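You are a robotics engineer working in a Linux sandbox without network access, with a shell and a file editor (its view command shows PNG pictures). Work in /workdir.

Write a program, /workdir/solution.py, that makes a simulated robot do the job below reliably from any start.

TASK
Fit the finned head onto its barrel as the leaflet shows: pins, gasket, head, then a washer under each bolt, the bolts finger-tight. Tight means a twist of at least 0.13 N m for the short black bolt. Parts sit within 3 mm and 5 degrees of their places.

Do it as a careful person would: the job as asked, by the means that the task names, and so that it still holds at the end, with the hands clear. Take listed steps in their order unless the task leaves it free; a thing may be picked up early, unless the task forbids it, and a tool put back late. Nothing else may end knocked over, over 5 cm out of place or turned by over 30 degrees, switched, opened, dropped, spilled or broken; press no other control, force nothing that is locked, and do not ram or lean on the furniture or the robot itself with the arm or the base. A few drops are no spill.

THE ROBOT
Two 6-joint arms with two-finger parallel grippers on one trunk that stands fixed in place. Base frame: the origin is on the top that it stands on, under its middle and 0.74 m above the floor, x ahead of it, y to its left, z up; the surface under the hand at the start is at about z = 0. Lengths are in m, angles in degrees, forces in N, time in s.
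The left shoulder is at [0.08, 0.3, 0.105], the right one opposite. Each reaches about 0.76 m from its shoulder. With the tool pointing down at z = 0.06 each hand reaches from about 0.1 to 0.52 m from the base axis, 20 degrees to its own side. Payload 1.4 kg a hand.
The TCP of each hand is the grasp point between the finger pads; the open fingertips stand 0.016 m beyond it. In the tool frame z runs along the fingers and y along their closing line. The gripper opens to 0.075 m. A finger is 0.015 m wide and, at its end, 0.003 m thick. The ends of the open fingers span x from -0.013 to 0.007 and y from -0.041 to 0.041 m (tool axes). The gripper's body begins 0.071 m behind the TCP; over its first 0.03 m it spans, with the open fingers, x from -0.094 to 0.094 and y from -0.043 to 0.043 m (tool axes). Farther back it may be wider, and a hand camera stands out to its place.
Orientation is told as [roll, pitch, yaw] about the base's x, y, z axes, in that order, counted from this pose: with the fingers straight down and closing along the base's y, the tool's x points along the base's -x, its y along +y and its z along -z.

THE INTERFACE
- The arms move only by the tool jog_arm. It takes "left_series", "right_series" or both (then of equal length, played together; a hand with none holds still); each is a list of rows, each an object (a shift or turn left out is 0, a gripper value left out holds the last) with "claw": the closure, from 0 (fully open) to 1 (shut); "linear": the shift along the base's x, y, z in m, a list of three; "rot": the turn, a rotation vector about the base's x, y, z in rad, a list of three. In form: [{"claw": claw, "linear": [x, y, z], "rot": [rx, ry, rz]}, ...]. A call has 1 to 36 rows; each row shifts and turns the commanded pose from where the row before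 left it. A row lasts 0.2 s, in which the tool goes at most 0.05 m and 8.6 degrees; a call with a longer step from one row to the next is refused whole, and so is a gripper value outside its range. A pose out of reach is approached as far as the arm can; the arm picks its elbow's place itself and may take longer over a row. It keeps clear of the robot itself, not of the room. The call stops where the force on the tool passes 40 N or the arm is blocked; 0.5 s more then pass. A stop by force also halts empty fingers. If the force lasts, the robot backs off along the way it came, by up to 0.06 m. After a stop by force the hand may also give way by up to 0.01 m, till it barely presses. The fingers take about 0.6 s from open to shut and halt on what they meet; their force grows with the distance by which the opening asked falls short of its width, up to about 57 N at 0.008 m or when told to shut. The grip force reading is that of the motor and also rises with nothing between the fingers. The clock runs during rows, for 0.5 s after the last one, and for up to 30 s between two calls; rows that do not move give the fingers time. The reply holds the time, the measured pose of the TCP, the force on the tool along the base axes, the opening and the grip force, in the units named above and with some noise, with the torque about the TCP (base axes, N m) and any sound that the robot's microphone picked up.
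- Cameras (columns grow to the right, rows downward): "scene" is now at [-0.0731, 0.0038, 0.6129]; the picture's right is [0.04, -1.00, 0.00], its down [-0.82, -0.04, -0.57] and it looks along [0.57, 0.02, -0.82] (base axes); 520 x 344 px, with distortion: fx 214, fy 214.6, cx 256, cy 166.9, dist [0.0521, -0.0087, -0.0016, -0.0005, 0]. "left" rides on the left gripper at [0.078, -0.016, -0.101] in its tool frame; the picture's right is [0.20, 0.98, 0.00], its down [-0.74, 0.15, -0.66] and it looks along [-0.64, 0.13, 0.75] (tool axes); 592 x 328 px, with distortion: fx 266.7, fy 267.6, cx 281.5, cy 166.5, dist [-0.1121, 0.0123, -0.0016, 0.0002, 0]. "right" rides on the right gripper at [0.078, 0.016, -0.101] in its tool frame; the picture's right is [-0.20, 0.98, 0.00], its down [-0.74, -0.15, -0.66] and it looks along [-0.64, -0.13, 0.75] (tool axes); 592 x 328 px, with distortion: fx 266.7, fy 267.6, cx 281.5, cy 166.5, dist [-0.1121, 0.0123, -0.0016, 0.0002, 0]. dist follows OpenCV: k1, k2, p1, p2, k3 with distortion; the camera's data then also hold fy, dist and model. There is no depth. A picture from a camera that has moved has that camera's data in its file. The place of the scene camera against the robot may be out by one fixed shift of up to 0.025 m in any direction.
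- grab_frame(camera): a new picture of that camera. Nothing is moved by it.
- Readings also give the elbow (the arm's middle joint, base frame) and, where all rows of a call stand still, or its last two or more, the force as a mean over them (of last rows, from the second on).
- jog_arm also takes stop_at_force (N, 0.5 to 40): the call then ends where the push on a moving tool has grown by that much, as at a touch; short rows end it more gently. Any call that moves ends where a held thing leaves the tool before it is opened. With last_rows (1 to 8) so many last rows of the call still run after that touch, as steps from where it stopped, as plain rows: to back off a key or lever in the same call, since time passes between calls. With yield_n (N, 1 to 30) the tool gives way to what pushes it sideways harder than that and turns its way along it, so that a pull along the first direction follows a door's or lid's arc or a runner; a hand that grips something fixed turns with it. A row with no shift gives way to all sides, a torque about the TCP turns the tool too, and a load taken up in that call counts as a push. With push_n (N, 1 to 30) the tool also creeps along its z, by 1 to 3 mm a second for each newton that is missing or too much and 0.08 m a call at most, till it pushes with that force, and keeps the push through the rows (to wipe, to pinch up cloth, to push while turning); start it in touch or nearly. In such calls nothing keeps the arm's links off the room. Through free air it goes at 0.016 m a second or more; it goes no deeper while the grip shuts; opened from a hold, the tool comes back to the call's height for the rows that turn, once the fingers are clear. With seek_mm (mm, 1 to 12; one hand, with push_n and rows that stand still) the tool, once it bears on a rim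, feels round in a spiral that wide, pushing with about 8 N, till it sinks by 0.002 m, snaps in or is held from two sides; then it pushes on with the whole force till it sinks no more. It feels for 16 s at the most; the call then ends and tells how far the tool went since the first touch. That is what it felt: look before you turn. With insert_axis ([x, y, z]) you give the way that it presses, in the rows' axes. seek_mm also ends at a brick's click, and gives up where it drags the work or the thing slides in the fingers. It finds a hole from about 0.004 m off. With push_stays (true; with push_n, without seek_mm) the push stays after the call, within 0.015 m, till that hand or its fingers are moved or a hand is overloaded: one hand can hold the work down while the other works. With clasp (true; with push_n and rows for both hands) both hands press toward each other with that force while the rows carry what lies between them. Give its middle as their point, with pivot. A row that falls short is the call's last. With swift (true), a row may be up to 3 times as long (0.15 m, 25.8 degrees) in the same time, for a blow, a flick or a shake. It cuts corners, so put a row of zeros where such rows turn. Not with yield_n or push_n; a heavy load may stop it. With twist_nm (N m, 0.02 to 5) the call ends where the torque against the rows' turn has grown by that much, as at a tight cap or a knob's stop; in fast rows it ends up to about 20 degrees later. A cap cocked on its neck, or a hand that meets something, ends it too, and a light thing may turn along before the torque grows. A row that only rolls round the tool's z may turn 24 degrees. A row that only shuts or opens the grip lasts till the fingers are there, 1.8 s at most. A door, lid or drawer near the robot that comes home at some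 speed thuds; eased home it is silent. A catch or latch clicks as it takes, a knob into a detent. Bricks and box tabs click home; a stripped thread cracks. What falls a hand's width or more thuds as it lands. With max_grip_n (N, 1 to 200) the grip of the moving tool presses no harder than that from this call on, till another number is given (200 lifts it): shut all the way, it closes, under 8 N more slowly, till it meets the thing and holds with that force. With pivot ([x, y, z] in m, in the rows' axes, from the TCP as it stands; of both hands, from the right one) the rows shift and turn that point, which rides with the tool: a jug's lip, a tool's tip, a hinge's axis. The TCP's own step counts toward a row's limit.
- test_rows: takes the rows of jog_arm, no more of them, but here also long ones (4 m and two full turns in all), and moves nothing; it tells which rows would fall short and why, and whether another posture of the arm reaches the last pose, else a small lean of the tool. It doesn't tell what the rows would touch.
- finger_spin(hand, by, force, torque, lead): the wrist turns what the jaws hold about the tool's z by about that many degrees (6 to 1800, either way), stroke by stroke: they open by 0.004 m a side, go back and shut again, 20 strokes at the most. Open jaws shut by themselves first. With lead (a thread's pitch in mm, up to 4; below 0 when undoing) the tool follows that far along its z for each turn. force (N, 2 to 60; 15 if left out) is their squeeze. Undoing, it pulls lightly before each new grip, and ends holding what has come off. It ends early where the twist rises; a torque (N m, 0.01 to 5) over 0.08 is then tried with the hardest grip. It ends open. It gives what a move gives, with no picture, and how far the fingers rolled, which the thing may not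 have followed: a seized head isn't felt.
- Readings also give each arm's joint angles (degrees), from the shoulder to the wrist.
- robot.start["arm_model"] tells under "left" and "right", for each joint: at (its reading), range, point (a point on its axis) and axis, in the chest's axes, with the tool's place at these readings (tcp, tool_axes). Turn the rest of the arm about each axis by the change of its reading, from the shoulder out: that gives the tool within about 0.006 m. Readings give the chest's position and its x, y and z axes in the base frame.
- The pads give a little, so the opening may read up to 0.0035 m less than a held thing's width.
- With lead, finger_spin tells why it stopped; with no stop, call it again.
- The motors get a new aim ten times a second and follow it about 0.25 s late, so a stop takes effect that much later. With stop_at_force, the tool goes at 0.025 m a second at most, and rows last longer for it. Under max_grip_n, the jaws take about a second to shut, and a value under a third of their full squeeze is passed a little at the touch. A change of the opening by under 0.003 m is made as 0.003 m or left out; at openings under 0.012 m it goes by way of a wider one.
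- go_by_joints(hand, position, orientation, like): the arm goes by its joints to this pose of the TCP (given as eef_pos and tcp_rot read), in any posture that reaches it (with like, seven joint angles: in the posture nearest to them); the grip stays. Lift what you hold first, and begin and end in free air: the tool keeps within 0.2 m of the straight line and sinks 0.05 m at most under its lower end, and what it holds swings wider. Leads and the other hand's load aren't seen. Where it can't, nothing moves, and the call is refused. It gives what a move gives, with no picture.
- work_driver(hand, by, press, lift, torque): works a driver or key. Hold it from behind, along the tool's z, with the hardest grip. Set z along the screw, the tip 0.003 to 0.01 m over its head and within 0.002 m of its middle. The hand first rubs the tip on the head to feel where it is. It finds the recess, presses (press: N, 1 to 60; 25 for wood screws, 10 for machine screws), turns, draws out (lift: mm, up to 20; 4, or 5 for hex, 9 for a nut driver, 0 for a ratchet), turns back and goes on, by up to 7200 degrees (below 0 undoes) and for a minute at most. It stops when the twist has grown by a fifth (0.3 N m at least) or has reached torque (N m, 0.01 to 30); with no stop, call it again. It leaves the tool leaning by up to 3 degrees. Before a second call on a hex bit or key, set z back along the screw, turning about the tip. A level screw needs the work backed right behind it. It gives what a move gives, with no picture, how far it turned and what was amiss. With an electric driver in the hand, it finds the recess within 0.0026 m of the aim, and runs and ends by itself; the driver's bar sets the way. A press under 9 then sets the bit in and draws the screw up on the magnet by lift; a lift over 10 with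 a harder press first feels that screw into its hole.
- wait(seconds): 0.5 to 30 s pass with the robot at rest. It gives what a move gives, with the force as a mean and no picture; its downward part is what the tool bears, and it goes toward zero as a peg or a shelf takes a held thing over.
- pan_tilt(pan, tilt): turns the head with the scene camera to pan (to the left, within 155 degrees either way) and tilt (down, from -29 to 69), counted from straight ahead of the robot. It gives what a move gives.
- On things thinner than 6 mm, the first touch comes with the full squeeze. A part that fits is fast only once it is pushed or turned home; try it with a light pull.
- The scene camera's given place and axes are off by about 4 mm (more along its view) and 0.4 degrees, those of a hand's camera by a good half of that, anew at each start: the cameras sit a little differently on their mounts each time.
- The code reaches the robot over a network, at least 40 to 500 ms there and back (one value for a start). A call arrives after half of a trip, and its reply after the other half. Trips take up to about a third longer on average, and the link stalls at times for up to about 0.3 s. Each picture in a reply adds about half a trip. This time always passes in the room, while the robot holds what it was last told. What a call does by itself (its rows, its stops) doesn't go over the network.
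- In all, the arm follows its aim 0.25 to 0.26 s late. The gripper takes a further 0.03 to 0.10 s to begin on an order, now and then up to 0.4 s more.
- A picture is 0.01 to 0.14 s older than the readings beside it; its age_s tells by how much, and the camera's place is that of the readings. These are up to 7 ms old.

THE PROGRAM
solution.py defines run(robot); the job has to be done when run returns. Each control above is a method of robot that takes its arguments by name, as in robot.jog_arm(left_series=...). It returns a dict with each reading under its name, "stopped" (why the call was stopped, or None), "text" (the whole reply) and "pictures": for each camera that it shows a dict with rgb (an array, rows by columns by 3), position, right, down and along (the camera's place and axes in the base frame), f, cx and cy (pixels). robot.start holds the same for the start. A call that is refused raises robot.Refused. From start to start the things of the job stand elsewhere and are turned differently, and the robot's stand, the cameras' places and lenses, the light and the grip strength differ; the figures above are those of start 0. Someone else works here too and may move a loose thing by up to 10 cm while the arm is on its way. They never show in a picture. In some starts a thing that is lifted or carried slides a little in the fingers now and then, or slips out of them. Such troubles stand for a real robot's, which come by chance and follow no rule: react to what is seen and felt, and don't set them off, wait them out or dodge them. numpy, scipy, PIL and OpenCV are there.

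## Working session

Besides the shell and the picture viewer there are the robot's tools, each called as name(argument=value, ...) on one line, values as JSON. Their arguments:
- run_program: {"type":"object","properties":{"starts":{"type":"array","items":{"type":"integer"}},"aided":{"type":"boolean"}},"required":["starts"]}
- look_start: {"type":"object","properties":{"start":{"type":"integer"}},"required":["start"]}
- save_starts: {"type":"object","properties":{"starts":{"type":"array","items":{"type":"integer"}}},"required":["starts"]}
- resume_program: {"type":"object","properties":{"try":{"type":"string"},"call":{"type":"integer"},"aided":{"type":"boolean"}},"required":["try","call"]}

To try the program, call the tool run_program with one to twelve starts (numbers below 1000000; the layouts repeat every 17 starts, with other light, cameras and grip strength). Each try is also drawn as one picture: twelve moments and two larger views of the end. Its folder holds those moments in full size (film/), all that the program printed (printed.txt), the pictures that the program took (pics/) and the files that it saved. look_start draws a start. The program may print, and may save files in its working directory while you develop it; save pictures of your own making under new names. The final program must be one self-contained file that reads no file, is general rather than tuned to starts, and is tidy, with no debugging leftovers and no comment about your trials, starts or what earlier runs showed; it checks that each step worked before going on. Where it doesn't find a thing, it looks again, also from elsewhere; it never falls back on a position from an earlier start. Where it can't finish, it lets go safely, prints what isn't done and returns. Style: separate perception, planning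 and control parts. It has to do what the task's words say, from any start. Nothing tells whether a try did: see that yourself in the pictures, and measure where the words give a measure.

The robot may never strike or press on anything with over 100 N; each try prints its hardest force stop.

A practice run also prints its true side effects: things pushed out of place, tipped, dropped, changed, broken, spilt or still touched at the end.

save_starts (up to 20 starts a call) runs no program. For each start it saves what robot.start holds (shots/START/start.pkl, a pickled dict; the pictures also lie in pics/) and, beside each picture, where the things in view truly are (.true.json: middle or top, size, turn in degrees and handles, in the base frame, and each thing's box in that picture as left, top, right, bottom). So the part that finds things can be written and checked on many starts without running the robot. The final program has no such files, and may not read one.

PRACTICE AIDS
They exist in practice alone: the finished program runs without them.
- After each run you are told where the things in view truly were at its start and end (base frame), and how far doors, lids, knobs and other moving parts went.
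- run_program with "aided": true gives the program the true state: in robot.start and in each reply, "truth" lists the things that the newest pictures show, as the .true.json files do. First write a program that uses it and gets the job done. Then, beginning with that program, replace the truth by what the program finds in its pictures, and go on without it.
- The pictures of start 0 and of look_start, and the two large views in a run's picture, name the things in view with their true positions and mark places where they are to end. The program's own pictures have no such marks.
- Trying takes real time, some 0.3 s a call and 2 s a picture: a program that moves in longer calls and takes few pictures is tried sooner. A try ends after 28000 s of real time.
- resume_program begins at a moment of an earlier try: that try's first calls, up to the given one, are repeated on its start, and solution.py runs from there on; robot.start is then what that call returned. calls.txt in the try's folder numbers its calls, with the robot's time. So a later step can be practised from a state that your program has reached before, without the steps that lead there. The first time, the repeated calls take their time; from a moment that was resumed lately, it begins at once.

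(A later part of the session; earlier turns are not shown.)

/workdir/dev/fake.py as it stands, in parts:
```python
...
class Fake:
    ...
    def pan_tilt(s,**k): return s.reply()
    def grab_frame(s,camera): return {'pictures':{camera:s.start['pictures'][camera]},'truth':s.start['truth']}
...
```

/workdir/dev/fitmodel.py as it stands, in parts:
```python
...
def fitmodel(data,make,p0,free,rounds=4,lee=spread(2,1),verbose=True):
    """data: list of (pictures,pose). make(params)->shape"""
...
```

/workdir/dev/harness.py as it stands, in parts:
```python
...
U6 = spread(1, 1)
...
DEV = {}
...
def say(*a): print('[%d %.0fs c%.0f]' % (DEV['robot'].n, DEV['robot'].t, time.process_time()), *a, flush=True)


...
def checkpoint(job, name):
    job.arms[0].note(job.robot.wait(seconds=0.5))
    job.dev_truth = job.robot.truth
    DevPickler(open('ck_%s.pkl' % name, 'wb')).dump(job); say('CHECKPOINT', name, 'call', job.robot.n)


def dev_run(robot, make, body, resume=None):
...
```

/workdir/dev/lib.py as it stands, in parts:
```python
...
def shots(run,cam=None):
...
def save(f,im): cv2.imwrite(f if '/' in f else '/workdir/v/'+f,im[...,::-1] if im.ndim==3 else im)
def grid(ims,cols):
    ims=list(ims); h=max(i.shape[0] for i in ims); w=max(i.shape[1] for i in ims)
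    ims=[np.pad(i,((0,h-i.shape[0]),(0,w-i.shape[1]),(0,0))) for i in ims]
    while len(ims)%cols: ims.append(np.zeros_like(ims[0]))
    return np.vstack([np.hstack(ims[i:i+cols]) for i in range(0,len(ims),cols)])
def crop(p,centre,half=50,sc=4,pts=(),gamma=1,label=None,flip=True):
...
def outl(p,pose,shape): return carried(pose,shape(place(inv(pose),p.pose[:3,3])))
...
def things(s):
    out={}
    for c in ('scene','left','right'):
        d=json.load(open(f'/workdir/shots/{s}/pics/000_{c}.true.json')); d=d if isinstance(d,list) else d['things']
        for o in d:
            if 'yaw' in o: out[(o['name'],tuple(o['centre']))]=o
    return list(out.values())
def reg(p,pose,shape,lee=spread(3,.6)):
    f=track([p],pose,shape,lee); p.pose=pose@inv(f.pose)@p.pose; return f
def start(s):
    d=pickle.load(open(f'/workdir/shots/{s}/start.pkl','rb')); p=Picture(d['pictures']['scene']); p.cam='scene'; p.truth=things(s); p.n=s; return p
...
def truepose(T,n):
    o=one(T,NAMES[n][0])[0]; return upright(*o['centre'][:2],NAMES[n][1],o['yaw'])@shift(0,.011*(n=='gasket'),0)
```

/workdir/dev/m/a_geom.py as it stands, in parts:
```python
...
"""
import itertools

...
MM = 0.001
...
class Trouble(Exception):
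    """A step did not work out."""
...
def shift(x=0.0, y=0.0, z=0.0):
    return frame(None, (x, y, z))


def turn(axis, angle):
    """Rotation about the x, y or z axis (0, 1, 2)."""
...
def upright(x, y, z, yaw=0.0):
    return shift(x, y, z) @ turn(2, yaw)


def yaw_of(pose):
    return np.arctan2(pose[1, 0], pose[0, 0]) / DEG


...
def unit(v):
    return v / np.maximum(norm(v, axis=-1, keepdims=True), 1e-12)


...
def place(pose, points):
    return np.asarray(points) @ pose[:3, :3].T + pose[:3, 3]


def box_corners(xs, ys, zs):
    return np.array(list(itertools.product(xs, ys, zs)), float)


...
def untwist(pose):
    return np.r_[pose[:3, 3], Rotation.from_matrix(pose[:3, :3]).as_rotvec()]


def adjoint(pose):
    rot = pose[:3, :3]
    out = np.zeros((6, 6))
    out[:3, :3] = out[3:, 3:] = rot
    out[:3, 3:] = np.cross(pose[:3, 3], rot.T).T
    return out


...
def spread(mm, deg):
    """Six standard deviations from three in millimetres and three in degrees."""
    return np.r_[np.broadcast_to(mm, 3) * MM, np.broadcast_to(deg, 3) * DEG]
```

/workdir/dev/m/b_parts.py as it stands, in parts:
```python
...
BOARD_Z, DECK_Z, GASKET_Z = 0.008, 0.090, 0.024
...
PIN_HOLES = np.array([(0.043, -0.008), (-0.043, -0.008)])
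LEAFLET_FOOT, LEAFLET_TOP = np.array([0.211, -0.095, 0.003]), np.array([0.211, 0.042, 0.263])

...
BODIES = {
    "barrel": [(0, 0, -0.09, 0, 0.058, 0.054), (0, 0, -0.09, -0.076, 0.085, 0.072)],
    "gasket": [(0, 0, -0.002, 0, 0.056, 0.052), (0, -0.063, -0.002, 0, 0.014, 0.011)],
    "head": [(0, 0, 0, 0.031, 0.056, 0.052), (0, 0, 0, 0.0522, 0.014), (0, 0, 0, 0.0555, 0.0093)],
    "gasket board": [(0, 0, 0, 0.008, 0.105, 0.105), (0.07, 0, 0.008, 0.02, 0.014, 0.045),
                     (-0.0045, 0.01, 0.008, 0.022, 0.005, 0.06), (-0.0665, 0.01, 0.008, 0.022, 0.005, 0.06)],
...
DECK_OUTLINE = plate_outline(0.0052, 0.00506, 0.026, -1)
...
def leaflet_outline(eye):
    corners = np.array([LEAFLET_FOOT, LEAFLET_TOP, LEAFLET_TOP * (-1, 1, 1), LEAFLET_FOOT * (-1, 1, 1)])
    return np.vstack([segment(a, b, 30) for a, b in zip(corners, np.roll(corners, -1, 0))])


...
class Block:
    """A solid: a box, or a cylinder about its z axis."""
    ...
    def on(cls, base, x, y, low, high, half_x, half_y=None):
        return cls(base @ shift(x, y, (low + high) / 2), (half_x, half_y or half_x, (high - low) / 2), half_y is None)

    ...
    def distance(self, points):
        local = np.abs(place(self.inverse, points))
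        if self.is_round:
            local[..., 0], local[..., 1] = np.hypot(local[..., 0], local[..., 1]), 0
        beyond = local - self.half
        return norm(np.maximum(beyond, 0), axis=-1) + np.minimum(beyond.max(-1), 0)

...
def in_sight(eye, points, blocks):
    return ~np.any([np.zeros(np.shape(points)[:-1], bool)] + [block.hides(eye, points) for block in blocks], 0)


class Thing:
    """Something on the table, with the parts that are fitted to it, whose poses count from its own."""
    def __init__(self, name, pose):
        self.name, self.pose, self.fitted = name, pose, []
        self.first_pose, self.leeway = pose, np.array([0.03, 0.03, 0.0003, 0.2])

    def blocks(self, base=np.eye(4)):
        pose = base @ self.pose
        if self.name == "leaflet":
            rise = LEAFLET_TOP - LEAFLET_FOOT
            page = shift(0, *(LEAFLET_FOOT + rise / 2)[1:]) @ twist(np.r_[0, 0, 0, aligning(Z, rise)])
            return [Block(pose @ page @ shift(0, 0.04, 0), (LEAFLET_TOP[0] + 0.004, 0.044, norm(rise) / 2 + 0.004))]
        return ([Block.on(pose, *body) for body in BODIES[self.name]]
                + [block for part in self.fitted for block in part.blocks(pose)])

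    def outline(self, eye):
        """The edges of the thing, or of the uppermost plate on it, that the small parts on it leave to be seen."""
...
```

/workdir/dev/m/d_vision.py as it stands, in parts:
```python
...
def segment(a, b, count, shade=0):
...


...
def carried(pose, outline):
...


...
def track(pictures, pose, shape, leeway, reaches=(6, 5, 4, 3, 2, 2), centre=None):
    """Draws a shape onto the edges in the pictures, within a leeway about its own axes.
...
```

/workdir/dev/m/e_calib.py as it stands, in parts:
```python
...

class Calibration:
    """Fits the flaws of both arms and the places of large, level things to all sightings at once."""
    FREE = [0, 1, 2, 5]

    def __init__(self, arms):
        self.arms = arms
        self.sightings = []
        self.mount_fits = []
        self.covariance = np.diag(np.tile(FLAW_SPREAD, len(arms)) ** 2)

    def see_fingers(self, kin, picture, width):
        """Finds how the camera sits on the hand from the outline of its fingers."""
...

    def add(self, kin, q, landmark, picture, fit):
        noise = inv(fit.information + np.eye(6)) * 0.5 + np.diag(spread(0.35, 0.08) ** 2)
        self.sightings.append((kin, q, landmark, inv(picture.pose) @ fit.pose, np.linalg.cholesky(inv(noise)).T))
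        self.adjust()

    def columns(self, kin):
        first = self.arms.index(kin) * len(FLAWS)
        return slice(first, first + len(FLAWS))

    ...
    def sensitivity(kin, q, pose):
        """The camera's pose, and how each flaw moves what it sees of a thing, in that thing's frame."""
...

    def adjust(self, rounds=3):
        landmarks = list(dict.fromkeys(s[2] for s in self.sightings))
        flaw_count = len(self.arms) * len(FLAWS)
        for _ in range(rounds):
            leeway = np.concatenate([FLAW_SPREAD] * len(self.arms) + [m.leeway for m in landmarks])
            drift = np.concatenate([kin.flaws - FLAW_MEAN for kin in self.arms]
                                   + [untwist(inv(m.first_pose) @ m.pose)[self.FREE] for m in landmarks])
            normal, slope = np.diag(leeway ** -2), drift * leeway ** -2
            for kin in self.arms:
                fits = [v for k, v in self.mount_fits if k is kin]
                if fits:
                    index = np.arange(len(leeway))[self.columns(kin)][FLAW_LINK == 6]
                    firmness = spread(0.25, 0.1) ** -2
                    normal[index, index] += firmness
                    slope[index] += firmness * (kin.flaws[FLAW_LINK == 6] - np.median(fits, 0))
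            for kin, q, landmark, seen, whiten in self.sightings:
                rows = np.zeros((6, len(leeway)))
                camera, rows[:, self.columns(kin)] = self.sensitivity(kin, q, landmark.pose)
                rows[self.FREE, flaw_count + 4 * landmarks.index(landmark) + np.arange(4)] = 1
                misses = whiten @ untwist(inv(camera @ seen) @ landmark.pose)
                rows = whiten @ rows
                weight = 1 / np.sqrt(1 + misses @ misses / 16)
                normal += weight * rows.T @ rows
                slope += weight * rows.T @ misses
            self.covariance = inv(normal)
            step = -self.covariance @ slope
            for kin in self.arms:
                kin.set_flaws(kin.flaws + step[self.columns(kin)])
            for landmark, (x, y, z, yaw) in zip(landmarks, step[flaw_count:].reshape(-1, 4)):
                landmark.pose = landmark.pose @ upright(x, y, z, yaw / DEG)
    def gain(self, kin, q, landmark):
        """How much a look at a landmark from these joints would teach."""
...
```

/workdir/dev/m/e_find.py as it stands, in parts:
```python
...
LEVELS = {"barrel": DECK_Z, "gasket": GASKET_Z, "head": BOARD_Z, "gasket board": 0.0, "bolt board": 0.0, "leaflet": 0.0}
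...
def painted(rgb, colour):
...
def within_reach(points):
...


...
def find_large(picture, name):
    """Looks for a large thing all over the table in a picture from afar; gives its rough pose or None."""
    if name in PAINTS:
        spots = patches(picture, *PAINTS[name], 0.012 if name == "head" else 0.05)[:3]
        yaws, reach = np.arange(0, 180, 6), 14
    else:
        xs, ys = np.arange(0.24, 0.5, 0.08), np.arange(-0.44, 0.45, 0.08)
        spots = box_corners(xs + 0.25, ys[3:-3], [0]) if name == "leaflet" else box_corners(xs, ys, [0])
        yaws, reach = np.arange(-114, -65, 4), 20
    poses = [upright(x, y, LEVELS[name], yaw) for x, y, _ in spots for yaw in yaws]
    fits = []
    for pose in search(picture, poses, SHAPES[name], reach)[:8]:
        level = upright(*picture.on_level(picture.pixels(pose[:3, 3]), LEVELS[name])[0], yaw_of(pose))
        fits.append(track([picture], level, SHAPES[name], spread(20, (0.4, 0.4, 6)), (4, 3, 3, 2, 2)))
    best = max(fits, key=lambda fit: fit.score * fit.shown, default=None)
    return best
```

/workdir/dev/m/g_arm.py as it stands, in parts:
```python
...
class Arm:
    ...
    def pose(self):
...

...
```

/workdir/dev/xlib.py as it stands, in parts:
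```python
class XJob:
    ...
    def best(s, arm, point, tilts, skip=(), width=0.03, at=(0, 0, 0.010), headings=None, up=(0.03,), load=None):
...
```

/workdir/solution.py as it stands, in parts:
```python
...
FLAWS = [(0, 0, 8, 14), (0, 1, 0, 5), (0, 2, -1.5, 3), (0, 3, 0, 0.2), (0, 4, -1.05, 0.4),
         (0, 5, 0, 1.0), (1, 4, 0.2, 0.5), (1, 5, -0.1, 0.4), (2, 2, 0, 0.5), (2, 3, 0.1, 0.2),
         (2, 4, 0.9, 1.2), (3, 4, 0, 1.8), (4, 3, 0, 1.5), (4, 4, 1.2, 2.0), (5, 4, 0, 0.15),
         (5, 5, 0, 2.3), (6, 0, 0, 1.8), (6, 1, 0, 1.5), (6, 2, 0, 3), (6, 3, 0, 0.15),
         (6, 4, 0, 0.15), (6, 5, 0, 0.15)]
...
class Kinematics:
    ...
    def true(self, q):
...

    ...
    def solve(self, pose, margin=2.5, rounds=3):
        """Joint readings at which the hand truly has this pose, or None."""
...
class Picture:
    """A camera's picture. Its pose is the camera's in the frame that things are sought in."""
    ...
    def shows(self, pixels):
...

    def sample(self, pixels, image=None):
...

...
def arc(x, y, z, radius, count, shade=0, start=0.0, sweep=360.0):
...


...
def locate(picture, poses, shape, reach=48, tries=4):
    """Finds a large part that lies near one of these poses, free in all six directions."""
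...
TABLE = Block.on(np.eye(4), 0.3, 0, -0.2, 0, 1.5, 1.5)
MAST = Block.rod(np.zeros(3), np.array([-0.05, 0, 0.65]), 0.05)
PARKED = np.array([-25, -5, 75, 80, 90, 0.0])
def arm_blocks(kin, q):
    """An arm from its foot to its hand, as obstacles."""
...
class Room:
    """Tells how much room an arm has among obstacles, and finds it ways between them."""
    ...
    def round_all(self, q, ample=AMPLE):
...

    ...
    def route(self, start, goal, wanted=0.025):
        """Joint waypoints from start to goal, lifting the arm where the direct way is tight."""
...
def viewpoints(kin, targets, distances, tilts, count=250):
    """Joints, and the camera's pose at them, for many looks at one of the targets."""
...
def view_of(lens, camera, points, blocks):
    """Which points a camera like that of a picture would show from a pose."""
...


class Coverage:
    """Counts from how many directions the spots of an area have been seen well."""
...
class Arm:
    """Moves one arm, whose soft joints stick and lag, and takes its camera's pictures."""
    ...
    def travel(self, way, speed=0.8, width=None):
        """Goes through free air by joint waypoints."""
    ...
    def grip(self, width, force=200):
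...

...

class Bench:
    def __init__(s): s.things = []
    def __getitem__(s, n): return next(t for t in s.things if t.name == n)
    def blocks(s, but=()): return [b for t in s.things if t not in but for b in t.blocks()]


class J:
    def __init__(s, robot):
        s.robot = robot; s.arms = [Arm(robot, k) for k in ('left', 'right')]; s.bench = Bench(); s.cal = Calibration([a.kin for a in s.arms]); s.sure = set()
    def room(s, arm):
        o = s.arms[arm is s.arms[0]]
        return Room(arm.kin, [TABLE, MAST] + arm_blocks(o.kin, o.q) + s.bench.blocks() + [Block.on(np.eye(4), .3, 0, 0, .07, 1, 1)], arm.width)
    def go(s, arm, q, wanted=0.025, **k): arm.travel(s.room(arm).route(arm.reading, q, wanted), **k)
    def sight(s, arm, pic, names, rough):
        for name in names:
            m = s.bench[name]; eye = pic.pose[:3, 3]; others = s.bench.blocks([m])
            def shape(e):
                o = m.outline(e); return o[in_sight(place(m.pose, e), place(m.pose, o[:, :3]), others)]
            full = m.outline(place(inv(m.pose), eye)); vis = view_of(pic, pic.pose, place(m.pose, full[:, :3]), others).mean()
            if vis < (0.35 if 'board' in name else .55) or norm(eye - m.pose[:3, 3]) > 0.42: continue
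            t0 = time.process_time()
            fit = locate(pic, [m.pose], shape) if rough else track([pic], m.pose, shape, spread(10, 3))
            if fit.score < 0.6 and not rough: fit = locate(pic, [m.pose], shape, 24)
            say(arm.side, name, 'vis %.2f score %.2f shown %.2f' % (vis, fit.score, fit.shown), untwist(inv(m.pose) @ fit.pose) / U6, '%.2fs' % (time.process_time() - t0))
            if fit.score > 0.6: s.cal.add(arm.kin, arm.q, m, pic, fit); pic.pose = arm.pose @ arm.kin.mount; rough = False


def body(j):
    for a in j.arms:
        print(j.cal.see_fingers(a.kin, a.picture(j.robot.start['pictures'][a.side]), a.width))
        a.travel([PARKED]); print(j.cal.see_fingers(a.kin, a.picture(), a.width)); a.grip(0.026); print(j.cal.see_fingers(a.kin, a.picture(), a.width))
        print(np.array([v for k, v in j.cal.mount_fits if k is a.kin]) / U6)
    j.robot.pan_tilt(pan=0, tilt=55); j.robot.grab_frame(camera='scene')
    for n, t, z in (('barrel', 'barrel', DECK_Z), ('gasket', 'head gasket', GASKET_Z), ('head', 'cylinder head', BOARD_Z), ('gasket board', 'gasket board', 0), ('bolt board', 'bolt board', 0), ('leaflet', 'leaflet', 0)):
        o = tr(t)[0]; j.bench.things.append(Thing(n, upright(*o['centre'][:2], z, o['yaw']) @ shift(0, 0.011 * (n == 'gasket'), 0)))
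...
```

```bash
cd /workdir/dev; cat > l5.py <<'E'
exec(open('fitmodel.py').read())
data=[]; ims=[]
def mk(p,full=False):
    F=np.array([p['fx'],p['fy'],3])*MM; T=np.array([p['tx'],p['ty'],p['tz']])*MM
    c=np.array([F,T,T*(-1,1,1),F*(-1,1,1)]); o=np.vstack([segment(a,b,30,1) for a,b in zip(c,np.roll(c,-1,0))])
    return lambda eye: (o,np.ones(len(o),bool)) if full else o
p0=dict(fx=211,fy=-85,tx=211,ty=52,tz=263)
for s in [17, 18, 19, 20, 21, 22, 26, 27, 28, 32, 33, 24]:
    p=shots('023_start%d'%s,'scene')[0]; T=things(s%17)
    f=find_large(p,'barrel'); p.pose=shift(*(truepose(T,'barrel')-f.pose)[:3,3])@p.pose
    th=[Thing(n,truepose(T,n)) for n in list(LEVELS)[:5]]; B=truepose(T,'barrel')
    o=np.vstack([carried(inv(B)@t.pose,t.outline(place(inv(t.pose),p.pose[:3,3]))) for t in th])
    f=reg(p,B,lambda e:o,spread(5,.6)); L=truepose(T,'leaflet'); data.append(([p],L))
q=fitmodel(data,mk,p0,list(p0),10,spread(.7,.4))
for (p,),L in data[:12]:
    f=track([p],L,mk(q),spread((10,10,1),(.3,.3,3))); print('%.2f'%f.score,untwist(inv(L)@f.pose)/U6)
for (p,),L in data[1:12:2]: ims.append(crop(p,place(L,(0,0,.13)),(100,72),3,[outl(p,L,mk(q))]))
save('a.png',grid(ims,3))
E
rm -f ../v/a.png; python3 l5.py
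```

```text
score 0.832 {'fx': np.float64(213.86), 'fy': np.float64(-83.32), 'tx': np.float64(210.07), 'ty': np.float64(53.5), 'tz': np.float64(265.81)}
score 0.870 {'fx': np.float64(213.89), 'fy': np.float64(-83.23), 'tx': np.float64(209.51), 'ty': np.float64(52.1), 'tz': np.float64(266.34)}
0.73 [-1.2  -4.    0.39 -0.06 -0.16 -1.98]
0.92 [-0.71  1.32 -0.33  0.05 -0.02 -0.5 ]
0.98 [ 0.25  0.32  0.09  0.03 -0.07  0.09]
0.96 [ 0.43 -0.42 -0.26 -0.04  0.    0.19]
0.85 [ 0.12 -0.22 -0.26 -0.01  0.02 -0.23]
0.75 [-0.01 -0.63  0.61 -0.05 -0.03  0.06]
0.90 [-0.17 -0.46 -0.02 -0.    0.05  0.07]
0.86 [ 0.16 -0.3   0.09  0.03  0.15  0.09]
0.82 [-0.42 -0.46 -0.15 -0.02  0.07 -0.09]
0.81 [ 0.88 -1.11  0.22 -0.03  0.09  0.02]
0.80 [-0.58 -0.42  0.3  -0.02 -0.09 -0.12]
0.91 [ 0.01  0.54 -0.    0.02  0.05 -0.37]
```

View /workdir/v/a.png

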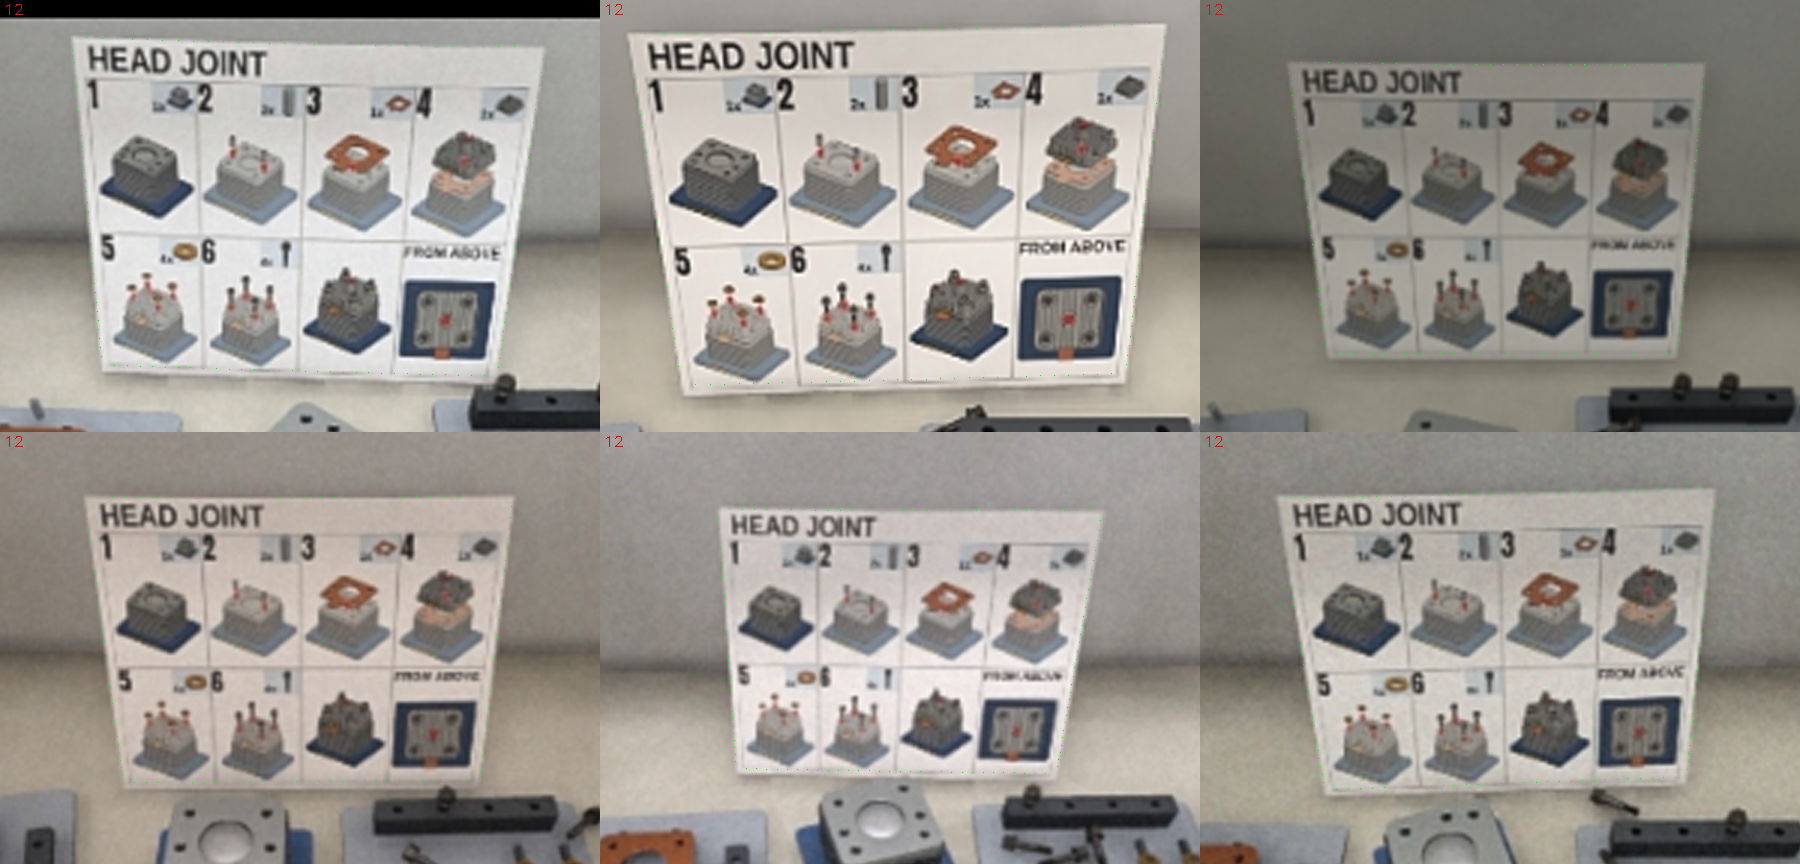

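```bash
cd /workdir/dev; python3 - <<'E'
s=open('m/b_parts.py').read()
s=s.replace("np.array([0.211, -0.095, 0.003]), np.array([0.211, 0.042, 0.263])","np.array([0.2105, -0.0925, 0.013]), np.array([0.2105, 0.054, 0.265])")
s=s.replace("return np.vstack([segment(a, b, 30) for a, b in zip(corners, np.roll(corners, -1, 0))])","return np.vstack([segment(a, b, 30, 1) for a, b in zip(corners, np.roll(corners, -1, 0))])")
s=s.replace("return [Block(pose @ page @ shift(0, 0.04, 0), (LEAFLET_TOP[0] + 0.004, 0.044, norm(rise) / 2 + 0.004))]","return [Block(pose @ page @ shift(0, 0.04, -0.006), (LEAFLET_TOP[0] + 0.003, 0.043, norm(rise) / 2 + 0.009))]")
s=s.replace('''        self.first_pose, self.leeway = pose, np.array([0.03, 0.03, 0.0003, 0.2])
''','''        self.first_pose, self.leeway = pose, np.array([0.03, 0.03, 0.0003, 0.2])
        self.front_evidence = 0.0
''')
s+='''

class Bench:
    """All that is known to be on the table."""

    def __init__(self):
        self.things = []

    def __getitem__(self, name):
        return self.all(name)[0]

    def all(self, *names):
        return [thing for thing in self.things if thing.name in names]

    def blocks(self, but=()):
        return [block for thing in self.things if thing not in but for block in thing.blocks()]

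    def shape(self, thing):
        """A thing's shape without the edges that other things hide."""
        pose, others = thing.pose, self.blocks([thing])
        others = [block for block in others if block.distance(pose[:3, 3]) < 0.25]

        def outline(eye):
            edges = thing.outline(eye)
            shown = in_sight(place(pose, eye), place(pose, edges[:, :3]), others)
            return edges[shown] if shown.sum() > 8 else edges
        return outline

    def register(self, picture, things, leeway=spread(2, 0.5)):
        """Corrects a picture's pose by the things in it."""
        middle, eye = shift(*np.mean([thing.pose[:3, 3] for thing in things], 0)), picture.pose[:3, 3]
        edges = np.vstack([carried(inv(middle) @ t.pose, self.shape(t)(place(inv(t.pose), eye))) for t in things])
        return register(picture, middle, lambda eye: edges, leeway)
'''
open('m/b_parts.py','w').write(s)

s=open('m/e_find.py').read()
s=s.replace('''    return best
''','''    return best.pose if best and best.score * best.shown > 0.55 else None


# Spots that tell a thing's front from its back: their colour, their places and the way that they face.
FRONTS = {"barrel": ("dark", np.vstack([arc(x, y, 0, 0.0012, 4)[:, :3] for x, y in PIN_HOLES]), Z),
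          "gasket": ("copper", box_corners((-0.008, 0, 0.008), (-0.06, -0.066), [0]), Z),
          "head": ("yellow", box_corners(np.linspace(-0.015, 0.015, 7), [-0.052], (0.004, 0.007, 0.01)), -Y)}


def front_evidence(picture, thing, blocks):
    """Above zero where a picture shows the thing's front to be where it is taken to be, else below."""
    colour, spots, facing = FRONTS[thing.name]
    eye, shares = picture.pose[:3, 3], []
    for pose in (thing.pose, thing.pose @ turn(2, 180)):
        points = place(pose, spots)
        pixels = picture.pixels(points)
        shown = picture.shows(pixels) & in_sight(eye, points, blocks) & (unit(eye - points) @ pose[:3, :3] @ facing > 0.3)
        shares.append((picture.sample(pixels)[0], shown))
    if colour == "dark":
        (front, a), (back, b) = shares
        return np.clip(np.log((back[b].mean() + 8) / (front[a].mean() + 8)) * 2, -1, 1) if a.any() and b.any() else 0.0
    front, back = (np.mean(np.where(painted(rgb, colour), 1.5, -0.5) * shown) for rgb, shown in shares)
    return front - back
''')
open('m/e_find.py','w').write(s)

s=open('m/e_calib.py').read()
a=s.index('    def add(self'); b=s.index('    def columns')
s=s[:a]+'''    def count(self, kin=None, thing=None):
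        return sum(kin in (None, s[0]) and thing in (None, s[2]) for s in self.sightings)

    def add(self, picture, thing, fit):
        """Takes in a sighting. One that doesn't agree with the earlier ones means that the thing has been moved."""
        noise = inv(fit.information + np.eye(6)) * 0.5 + np.diag(spread(0.35, 0.08) ** 2)
        sighting = [picture.kin, picture.q, thing, inv(picture.pose) @ fit.pose, np.linalg.cholesky(inv(noise)).T]
        if thing in self.landmarks:
            rows, misses = self.equations(*sighting)
            surprise = misses @ np.linalg.solve(rows @ self.covariance @ rows.T + np.eye(6), misses)
            if surprise > 80 and np.abs(place(fit.pose, CORNERS) - place(thing.pose, CORNERS)).max() > 0.006:
                self.forget(thing)
                thing.pose = thing.first_pose = upright(*fit.pose[:2, 3], thing.pose[2, 3], yaw_of(fit.pose))
        self.sightings.append(sighting)
        self.adjust()
        picture.pose = picture.kin.true(picture.q) @ picture.kin.mount

    def forget(self, thing):
        """Leaves the sightings of a thing that has moved to a copy of it."""
        old = copy.copy(thing)
        self.landmarks = [old if t is thing else t for t in self.landmarks]
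        for sighting in self.sightings:
            sighting[2] = old if sighting[2] is thing else sighting[2]

    def turn_round(self, thing):
        half = turn(2, 180)
        thing.pose, thing.first_pose = thing.pose @ half, thing.first_pose @ half
        thing.front_evidence *= -1
        for sighting in self.sightings:
            if sighting[2] is thing:
                sighting[3:] = sighting[3] @ half, sighting[4] @ adjoint(half)
        self.adjust(1)

'''+s[b:]
s=s.replace('''    def adjust(self, rounds=3):
        landmarks = list(dict.fromkeys(s[2] for s in self.sightings))
''','''    def equations(self, kin, q, thing, seen, whiten):
        flaw_count = len(self.arms) * len(FLAWS)
        rows = np.zeros((6, flaw_count + 4 * len(self.landmarks)))
        camera, rows[:, self.columns(kin)] = self.sensitivity(kin, q, thing.pose)
        rows[self.FREE, flaw_count + 4 * self.landmarks.index(thing) + np.arange(4)] = 1
        return whiten @ rows, whiten @ untwist(inv(camera @ seen) @ thing.pose)

    def adjust(self, rounds=2):
        landmarks = self.landmarks = list(dict.fromkeys(s[2] for s in self.sightings))
''')
a=s.index('            for kin, q, landmark, seen, whiten in self.sightings:'); b=s.index('                weight = 1 / np.sqrt')
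s=s[:a]+'''            for sighting in self.sightings:
                rows, misses = self.equations(*sighting)
'''+s[b:]
s=s.replace('''        self.sightings = []
        self.mount_fits = []
''','''        self.sightings, self.landmarks, self.mount_fits = [], [], []
''').replace('class Calibration:','CORNERS = box_corners((-0.05, 0.05), (-0.05, 0.05), [0])\n\n\nclass Calibration:')
open('m/e_calib.py','w').write(s)
s=open('m/a_geom.py').read().replace('import itertools','import copy\nimport itertools'); open('m/a_geom.py','w').write(s)
E
cat > m/h_work.py <<'E'


# ---------------------------------------------------------------- control: moving about and looking

LANDMARKS = ("barrel", "gasket", "head", "gasket board", "bolt board")
SMALL_THINGS_LAYER = Block.on(np.eye(4), 0.3, 0, 0, 0.07, 1, 1)


class Workplace:
    """Both arms at the table: leads them about, and finds out with their cameras what is where."""

    def __init__(self, robot):
        self.robot = robot
        self.arms = [Arm(robot, side) for side in ("left", "right")]
        self.calibration = Calibration([arm.kin for arm in self.arms])
        self.bench = Bench()

    def other(self, arm):
        return self.arms[arm is self.arms[0]]

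    def nearer_first(self, point):
        return sorted(self.arms, key=lambda arm: norm(point - arm.kin.base))

    def room(self, arm, but=(), width=None, load=None, extra=()):
        other = self.other(arm)
        blocks = [TABLE, MAST, *arm_blocks(other.kin, other.q), *self.bench.blocks(but), *extra]
        return Room(arm.kin, blocks, arm.width if width is None else width, load)

    def go(self, arm, q, room=None, wanted=0.025, **options):
        if np.abs(q - arm.q).max() > 1.5:
            arm.travel((room or self.room(arm)).route(arm.q, q, wanted), **options)

    def park(self, arm):
        self.go(arm, PARKED)

    # -- the large things

    def scene_pictures(self):
        for pan, tilt in ((0, 55), (25, 60), (-25, 60), (0, 42)):
            self.robot.pan_tilt(pan=pan, tilt=tilt)
            yield Picture(self.robot.grab_frame(camera="scene")["pictures"]["scene"])

    def find_large_things(self):
        """Finds the large things roughly with the scene camera, whose height the barrel corrects."""
        missing, lift = list(LEVELS), None
        for picture in self.scene_pictures():
            barrel = find_large(picture, "barrel") if lift is None else None
            lift = lift if barrel is None else DECK_Z - barrel[2, 3]
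            picture.pose = shift(0, 0, lift or 0) @ picture.pose
            for name in list(missing):
                pose = find_large(picture, name)
                if pose is not None:
                    self.bench.things.append(Thing(name, upright(*pose[:2, 3], LEVELS[name], yaw_of(pose))))
                    missing.remove(name)
                    self.overview = picture if name == "leaflet" else getattr(self, "overview", None)
            if not missing:
                return
        raise Trouble("not found: " + ", ".join(missing))

    def sight(self, picture, things):
        """Fits the large things that a hand's picture shows; gives those that were found."""
        found = []
        for thing in things:
            eye, others = picture.pose[:3, 3], self.bench.blocks([thing])
            edges = place(thing.pose, thing.outline(place(inv(thing.pose), eye))[:, :3])
            least = 0.35 if "board" in thing.name else 0.5
            if norm(eye - thing.pose[:3, 3]) > 0.42 or view_of(picture, picture.pose, edges, others).mean() < least:
                continue
            practised = self.calibration.count(kin=picture.kin) > 1
            shape = self.bench.shape(thing)
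            fit = track([picture], thing.pose, shape, spread(10, 3))
            if fit.score < 0.7 or not practised or not self.calibration.count(thing=thing):
                fits = fit, locate(picture, [thing.pose], shape, 24 if practised else 56)
                fit = max(fits, key=lambda fit: fit.score)
            say(thing.name, 'score %.2f shown %.2f' % (fit.score, fit.shown), untwist(inv(thing.pose) @ fit.pose) / U6)  # DEV
            if fit.score > 0.6 and fit.shown > 0.3:
                self.calibration.add(picture, thing, fit)
                found.append(thing)
                self.check_front(picture, thing, fit)
        return found

    def check_front(self, picture, thing, fit):
        if thing.name in FRONTS and not thing.fitted:
            exact = copy.copy(picture)
            exact.pose = thing.pose @ inv(self.calibration.sightings[-1][3])
            thing.front_evidence += front_evidence(exact, thing, self.bench.blocks([thing]))
            say('   front %.2f' % thing.front_evidence)  # DEV
            if thing.front_evidence < 0:
                self.calibration.turn_round(thing)

    def go_to_best(self, arm, views, merit, wanted):
        """Takes the hand's camera to the best of some viewpoints that has room; gives its picture."""
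        room = self.room(arm, extra=[SMALL_THINGS_LAYER])
        ranked = [q for q, _ in sorted(views, key=lambda v: np.abs(v[0] - arm.q).max() / 4000 - merit(*v))]
        for need in (wanted, 0.7 * wanted):
            for q in itertools.islice((q for q in ranked if room.round_all(q) > need), 4):
                try:
                    way = room.route(arm.q, q, need)
                except Trouble:
                    continue
                arm.travel(way)
                return arm.picture()
        raise Trouble("no place to look from")

    def calibrate(self, arm):
        """Looks at the barrel from several postures, which shows how the arm differs from its readings."""
        barrel, pictures = self.bench["barrel"], []
        deck = place(barrel.pose, DECK_OUTLINE[::6, :3])
        views = [(q, camera) for q, camera in viewpoints(arm.kin, [barrel.pose[:3, 3]], (0.17, 0.27), (-10, 30))
                 if unit(camera[:3, 3] - barrel.pose[:3, 3])[2] > 0.6 and view_of(arm.lens, camera, deck, []).mean() > 0.9]
        for _ in range(6):
            first = not pictures
            picture = self.go_to_best(arm, views, lambda q, _: self.calibration.gain(arm.kin, q, barrel) / 16
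                                      - first * norm(q[4:] - (90, 0)) / 300, (0.06, 0.04, 0.03)[len(pictures)])
            views = [view for view in views if np.abs(view[0] - arm.q).max() > 10]
            if self.sight(picture, [barrel]):
                for thing in self.bench.things:
                    if not self.calibration.count(thing=thing):
                        thing.pose = shift(*(barrel.pose - barrel.first_pose)[:3, 3]) @ thing.first_pose
                if not first:
                    self.sight(picture, self.bench.all(*LANDMARKS[1:]))
                pictures.append(picture)
            if len(pictures) == 3:
                return pictures
        raise Trouble(f"the {arm.side} hand's camera doesn't find the barrel")

    def comb(self, arm, middle, half, count, pictures=()):
        """Takes pictures till the table round a place has been seen from several sides."""
        grid = box_corners(*[np.arange(-h - 0.1, h + 0.101, 0.02) for h in half], [0.015])
        weights = np.exp(-norm(np.maximum(np.abs(grid[:, :2]) - half, 0), axis=1) / 0.08)
        spots, blocks, pictures = place(middle, grid), self.bench.blocks(), list(pictures)
        bare = in_sight(9 * Z, spots, blocks) & within_reach(spots)
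        coverage = Coverage(spots[bare], weights[bare], blocks)
        views = list(viewpoints(arm.kin, spots[bare & (weights > 0.5)], (0.2, 0.3), (-25, 15)))
        for picture in pictures:
            coverage.add(picture)
        for _ in range(count):
            pictures.append(self.go_to_best(arm, views, lambda _, camera: coverage.gain(arm.lens, camera), 0.03))
            self.sight(pictures[-1], self.bench.all(*LANDMARKS))
            coverage.add(pictures[-1])
        return pictures

    def survey(self):
        for arm in self.arms:
            self.calibration.see_fingers(arm.kin, arm.picture(self.robot.start["pictures"][arm.side]), arm.width)
            arm.travel([PARKED])
            self.calibration.see_fingers(arm.kin, arm.picture(), arm.width)
            arm.grip(0.026)
            arm.picture()
        self.find_large_things()
        self.bench.things.sort(key=lambda thing: thing.name != "barrel")
        for arm, name in zip(self.arms, ("gasket board", "bolt board")):
            pictures, board = self.calibrate(arm), self.bench[name]
            self.comb(arm, board.pose, BODIES[name][0][4:], 6, pictures)
            self.park(arm)
E
echo a_geom c_kin d_vision b_parts e_find e_calib f_plan g_arm h_work > order.txt
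cat > build.sh <<'E'
#!/bin/bash
cd /workdir/dev
cat $(for f in $(cat order.txt); do echo m/$f.py; done) harness.py "$@" > ../solution.py
python3 -c "import ast;ast.parse(open('/workdir/solution.py').read())"
E
cat > x10.py <<'E'


def body(j):
    j.survey(); checkpoint(j, 'survey')


def run(robot): dev_run(robot, Workplace, body)
E
./build.sh x10.py
```

```text
(no output)
```

run_program(starts=[20], aided=true)

```text
start 20: the program ran to its end; ended at 132 s after 51 calls; force stops 0; side effects: none; picture: runs/024_start20/film.png
truly, at the start (base frame, m): finned cylinder barrel middle [0.218, 0.115, 0.045], turned 164.0 degrees; locating pin middle [0.334, 0.435, 0.02], turned -13.0 degrees; locating pin middle [0.349, 0.483, 0.012], turned 41.0 degrees; copper head gasket middle [0.255, 0.375, 0.023], turned -83.0 degrees; finned cylinder head middle [0.216, -0.082, 0.036], turned -2.0 degrees; thick washer middle [0.213, -0.197, 0.018], turned -90.0 degrees; thick washer middle [0.213, -0.247, 0.018], turned -90.0 degrees; thick washer middle [0.273, -0.197, 0.018], turned -90.0 degrees; thick washer middle [0.273, -0.247, 0.018], turned -90.0 degrees; short black bolt middle [0.363, -0.039, 0.016], turned 115.0 degrees; short black bolt middle [0.306, -0.189, 0.02], turned 65.0 degrees; short black bolt middle [0.303, -0.096, 0.016], turned 50.0 degrees; short black bolt middle [0.343, -0.261, 0.016], turned 153.0 degrees; gasket board middle [0.258, 0.34, 0.011], turned -83.0 degrees; bolt board middle [0.268, -0.141, 0.019], turned -90.0 degrees; leaflet middle [0.511, 0.01, 0.133], turned -88.0 degrees
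truly, at the end (base frame, m): finned cylinder barrel middle [0.218, 0.115, 0.045], turned 164.0 degrees; locating pin middle [0.334, 0.435, 0.02], turned -13.0 degrees; locating pin middle [0.349, 0.483, 0.012], turned 41.0 degrees; copper head gasket middle [0.255, 0.375, 0.023], turned -83.0 degrees; finned cylinder head middle [0.216, -0.082, 0.036], turned -2.0 degrees; thick washer middle [0.213, -0.197, 0.018], turned -90.0 degrees; thick washer middle [0.213, -0.247, 0.018], turned -90.0 degrees; thick washer middle [0.273, -0.197, 0.018], turned -90.0 degrees; thick washer middle [0.273, -0.247, 0.018], turned -90.0 degrees; short black bolt middle [0.363, -0.039, 0.016], turned 115.0 degrees; short black bolt middle [0.306, -0.189, 0.02], turned 65.0 degrees; short black bolt middle [0.303, -0.096, 0.016], turned 50.0 degrees; short black bolt middle [0.343, -0.261, 0.016], turned 153.0 degrees; gasket board middle [0.258, 0.34, 0.011], turned -83.0 degrees; white wiping cloth middle [0.204, -0.573, 0.018], its own corners [[0.245, -0.657, 0.001], [0.168, -0.62, 0.001], [0.157, -0.573, 0.001], [0.24, -0.443, 0.001]], 30% lying open; bolt board middle [0.268, -0.141, 0.019], turned -90.0 degrees
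```

```bash
cd /workdir/runs; cat 024*/out.txt
```

```text
[14 25s c3] barrel score 0.90 shown 0.94 [ -7.31 -21.36  -6.34  -1.87  -2.43  -0.95]
[14 25s c3]    front 1.00
[16 30s c3] barrel score 0.89 shown 0.89 [-1.37 -1.08 -0.36 -0.29  0.07  0.18]
[16 30s c3]    front 2.00
[16 30s c3] head score 0.90 shown 0.54 [ 0.56 -7.09 -6.42 -0.67 -1.3  -0.71]
[16 30s c3]    front 0.38
[18 35s c3] barrel score 0.89 shown 0.99 [-0.61  0.9  -0.21  0.54  0.56  0.05]
[18 35s c3]    front 3.00
[20 42s c4] gasket score 0.90 shown 0.63 [ 0.96 -1.84  0.15  0.71  0.06 -0.32]
[20 42s c4]    front -1.50
[20 42s c4] gasket board score 0.92 shown 0.90 [-0.35 -5.48  0.8   2.83  0.4   0.16]
[22 50s c4] gasket score 0.96 shown 0.79 [-0.92 -0.21 -0.08  0.19  0.05  0.09]
[22 50s c4]    front 1.50
[22 50s c4] gasket board score 0.72 shown 0.67 [-0.64 -0.72 -1.43  1.9  -0.69  0.48]
[24 57s c4] gasket score 0.97 shown 1.00 [-1.24 -0.54 -0.38 -0.65  0.28  0.02]
[24 57s c4]    front 3.50
[24 57s c4] gasket board score 0.97 shown 0.48 [-0.35 -0.82  0.05  1.1   0.01  0.45]
[26 61s c4] gasket score 0.95 shown 0.86 [-0.26  0.23  0.06 -0.66  0.14  0.19]
[26 61s c4]    front 5.50
[26 61s c4] gasket board score 0.92 shown 0.65 [0.68 0.64 1.68 0.97 0.24 0.45]
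[28 66s c5] gasket score 0.94 shown 0.51 [ 0.57  0.03  1.05 -0.65 -0.04  0.09]
[28 66s c5]    front 7.00
[28 66s c5] gasket board score 0.96 shown 0.75 [-1.1  -1.12 -2.16  0.71  1.24 -0.07]
[30 70s c5] gasket score 0.98 shown 0.78 [ 0.   -0.2  -1.09 -0.16 -0.15  0.05]
[30 70s c5]    front 7.75
[33 80s c5] barrel score 0.89 shown 0.97 [ 2.3  -4.41  0.83  0.16  0.04 -0.35]
[33 80s c5]    front 4.00
[35 86s c6] barrel score 0.92 shown 0.93 [-0.78 -0.33  0.02 -0.01 -0.08 -0.17]
[35 86s c6]    front 5.00
[37 92s c7] barrel score 0.83 shown 0.95 [ 0.91 -0.05 -0.02 -0.23  0.55 -0.13]
[37 92s c7]    front 6.00
[39 98s c7] barrel score 0.84 shown 0.63 [ 0.76  2.42 -0.5  -0.04 -0.25  0.36]
[39 98s c7]    front 7.00
[39 98s c7] head score 0.88 shown 1.00 [ 0.16 -0.55 -0.8  -0.16  0.27  0.46]
[39 98s c7]    front 1.12
[39 98s c7] bolt board score 0.65 shown 0.61 [  1.6    8.69 -17.15   6.91  -1.2   -0.93]
[41 102s c8] head score 0.91 shown 0.86 [-0.65 -0.52  0.48 -0.07  0.32  0.16]
[41 102s c8]    front 2.24
[41 102s c8] bolt board score 0.82 shown 0.50 [-2.09 -4.61 -3.6   2.15  0.13 -0.33]
[43 108s c8] bolt board score 0.90 shown 0.69 [ 0.69 -2.57  0.98  0.38  0.15  0.18]
[45 116s c8] head score 0.92 shown 0.70 [-0.42 -0.34  0.07 -0.43  0.51  0.29]
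[45 116s c8]    front 3.07
[45 116s c8] bolt board score 0.74 shown 0.54 [ 1.21 -2.28  1.18 -0.02 -0.08  0.13]
[47 120s c8] bolt board score 0.94 shown 0.61 [ 0.99 -0.71  0.37 -0.72 -0.26  0.7 ]
[49 125s c8] head score 0.81 shown 0.68 [-0.35  0.11 -0.22  0.12  0.16  0.16]
[49 125s c8]    front 3.07
[49 125s c8] bolt board score 0.78 shown 0.71 [ 0.37 -0.77  0.09 -0.11 -0.04  0.09]
[51 132s c9] CHECKPOINT survey call 51
[51 132s c9] end; real 98 s
```

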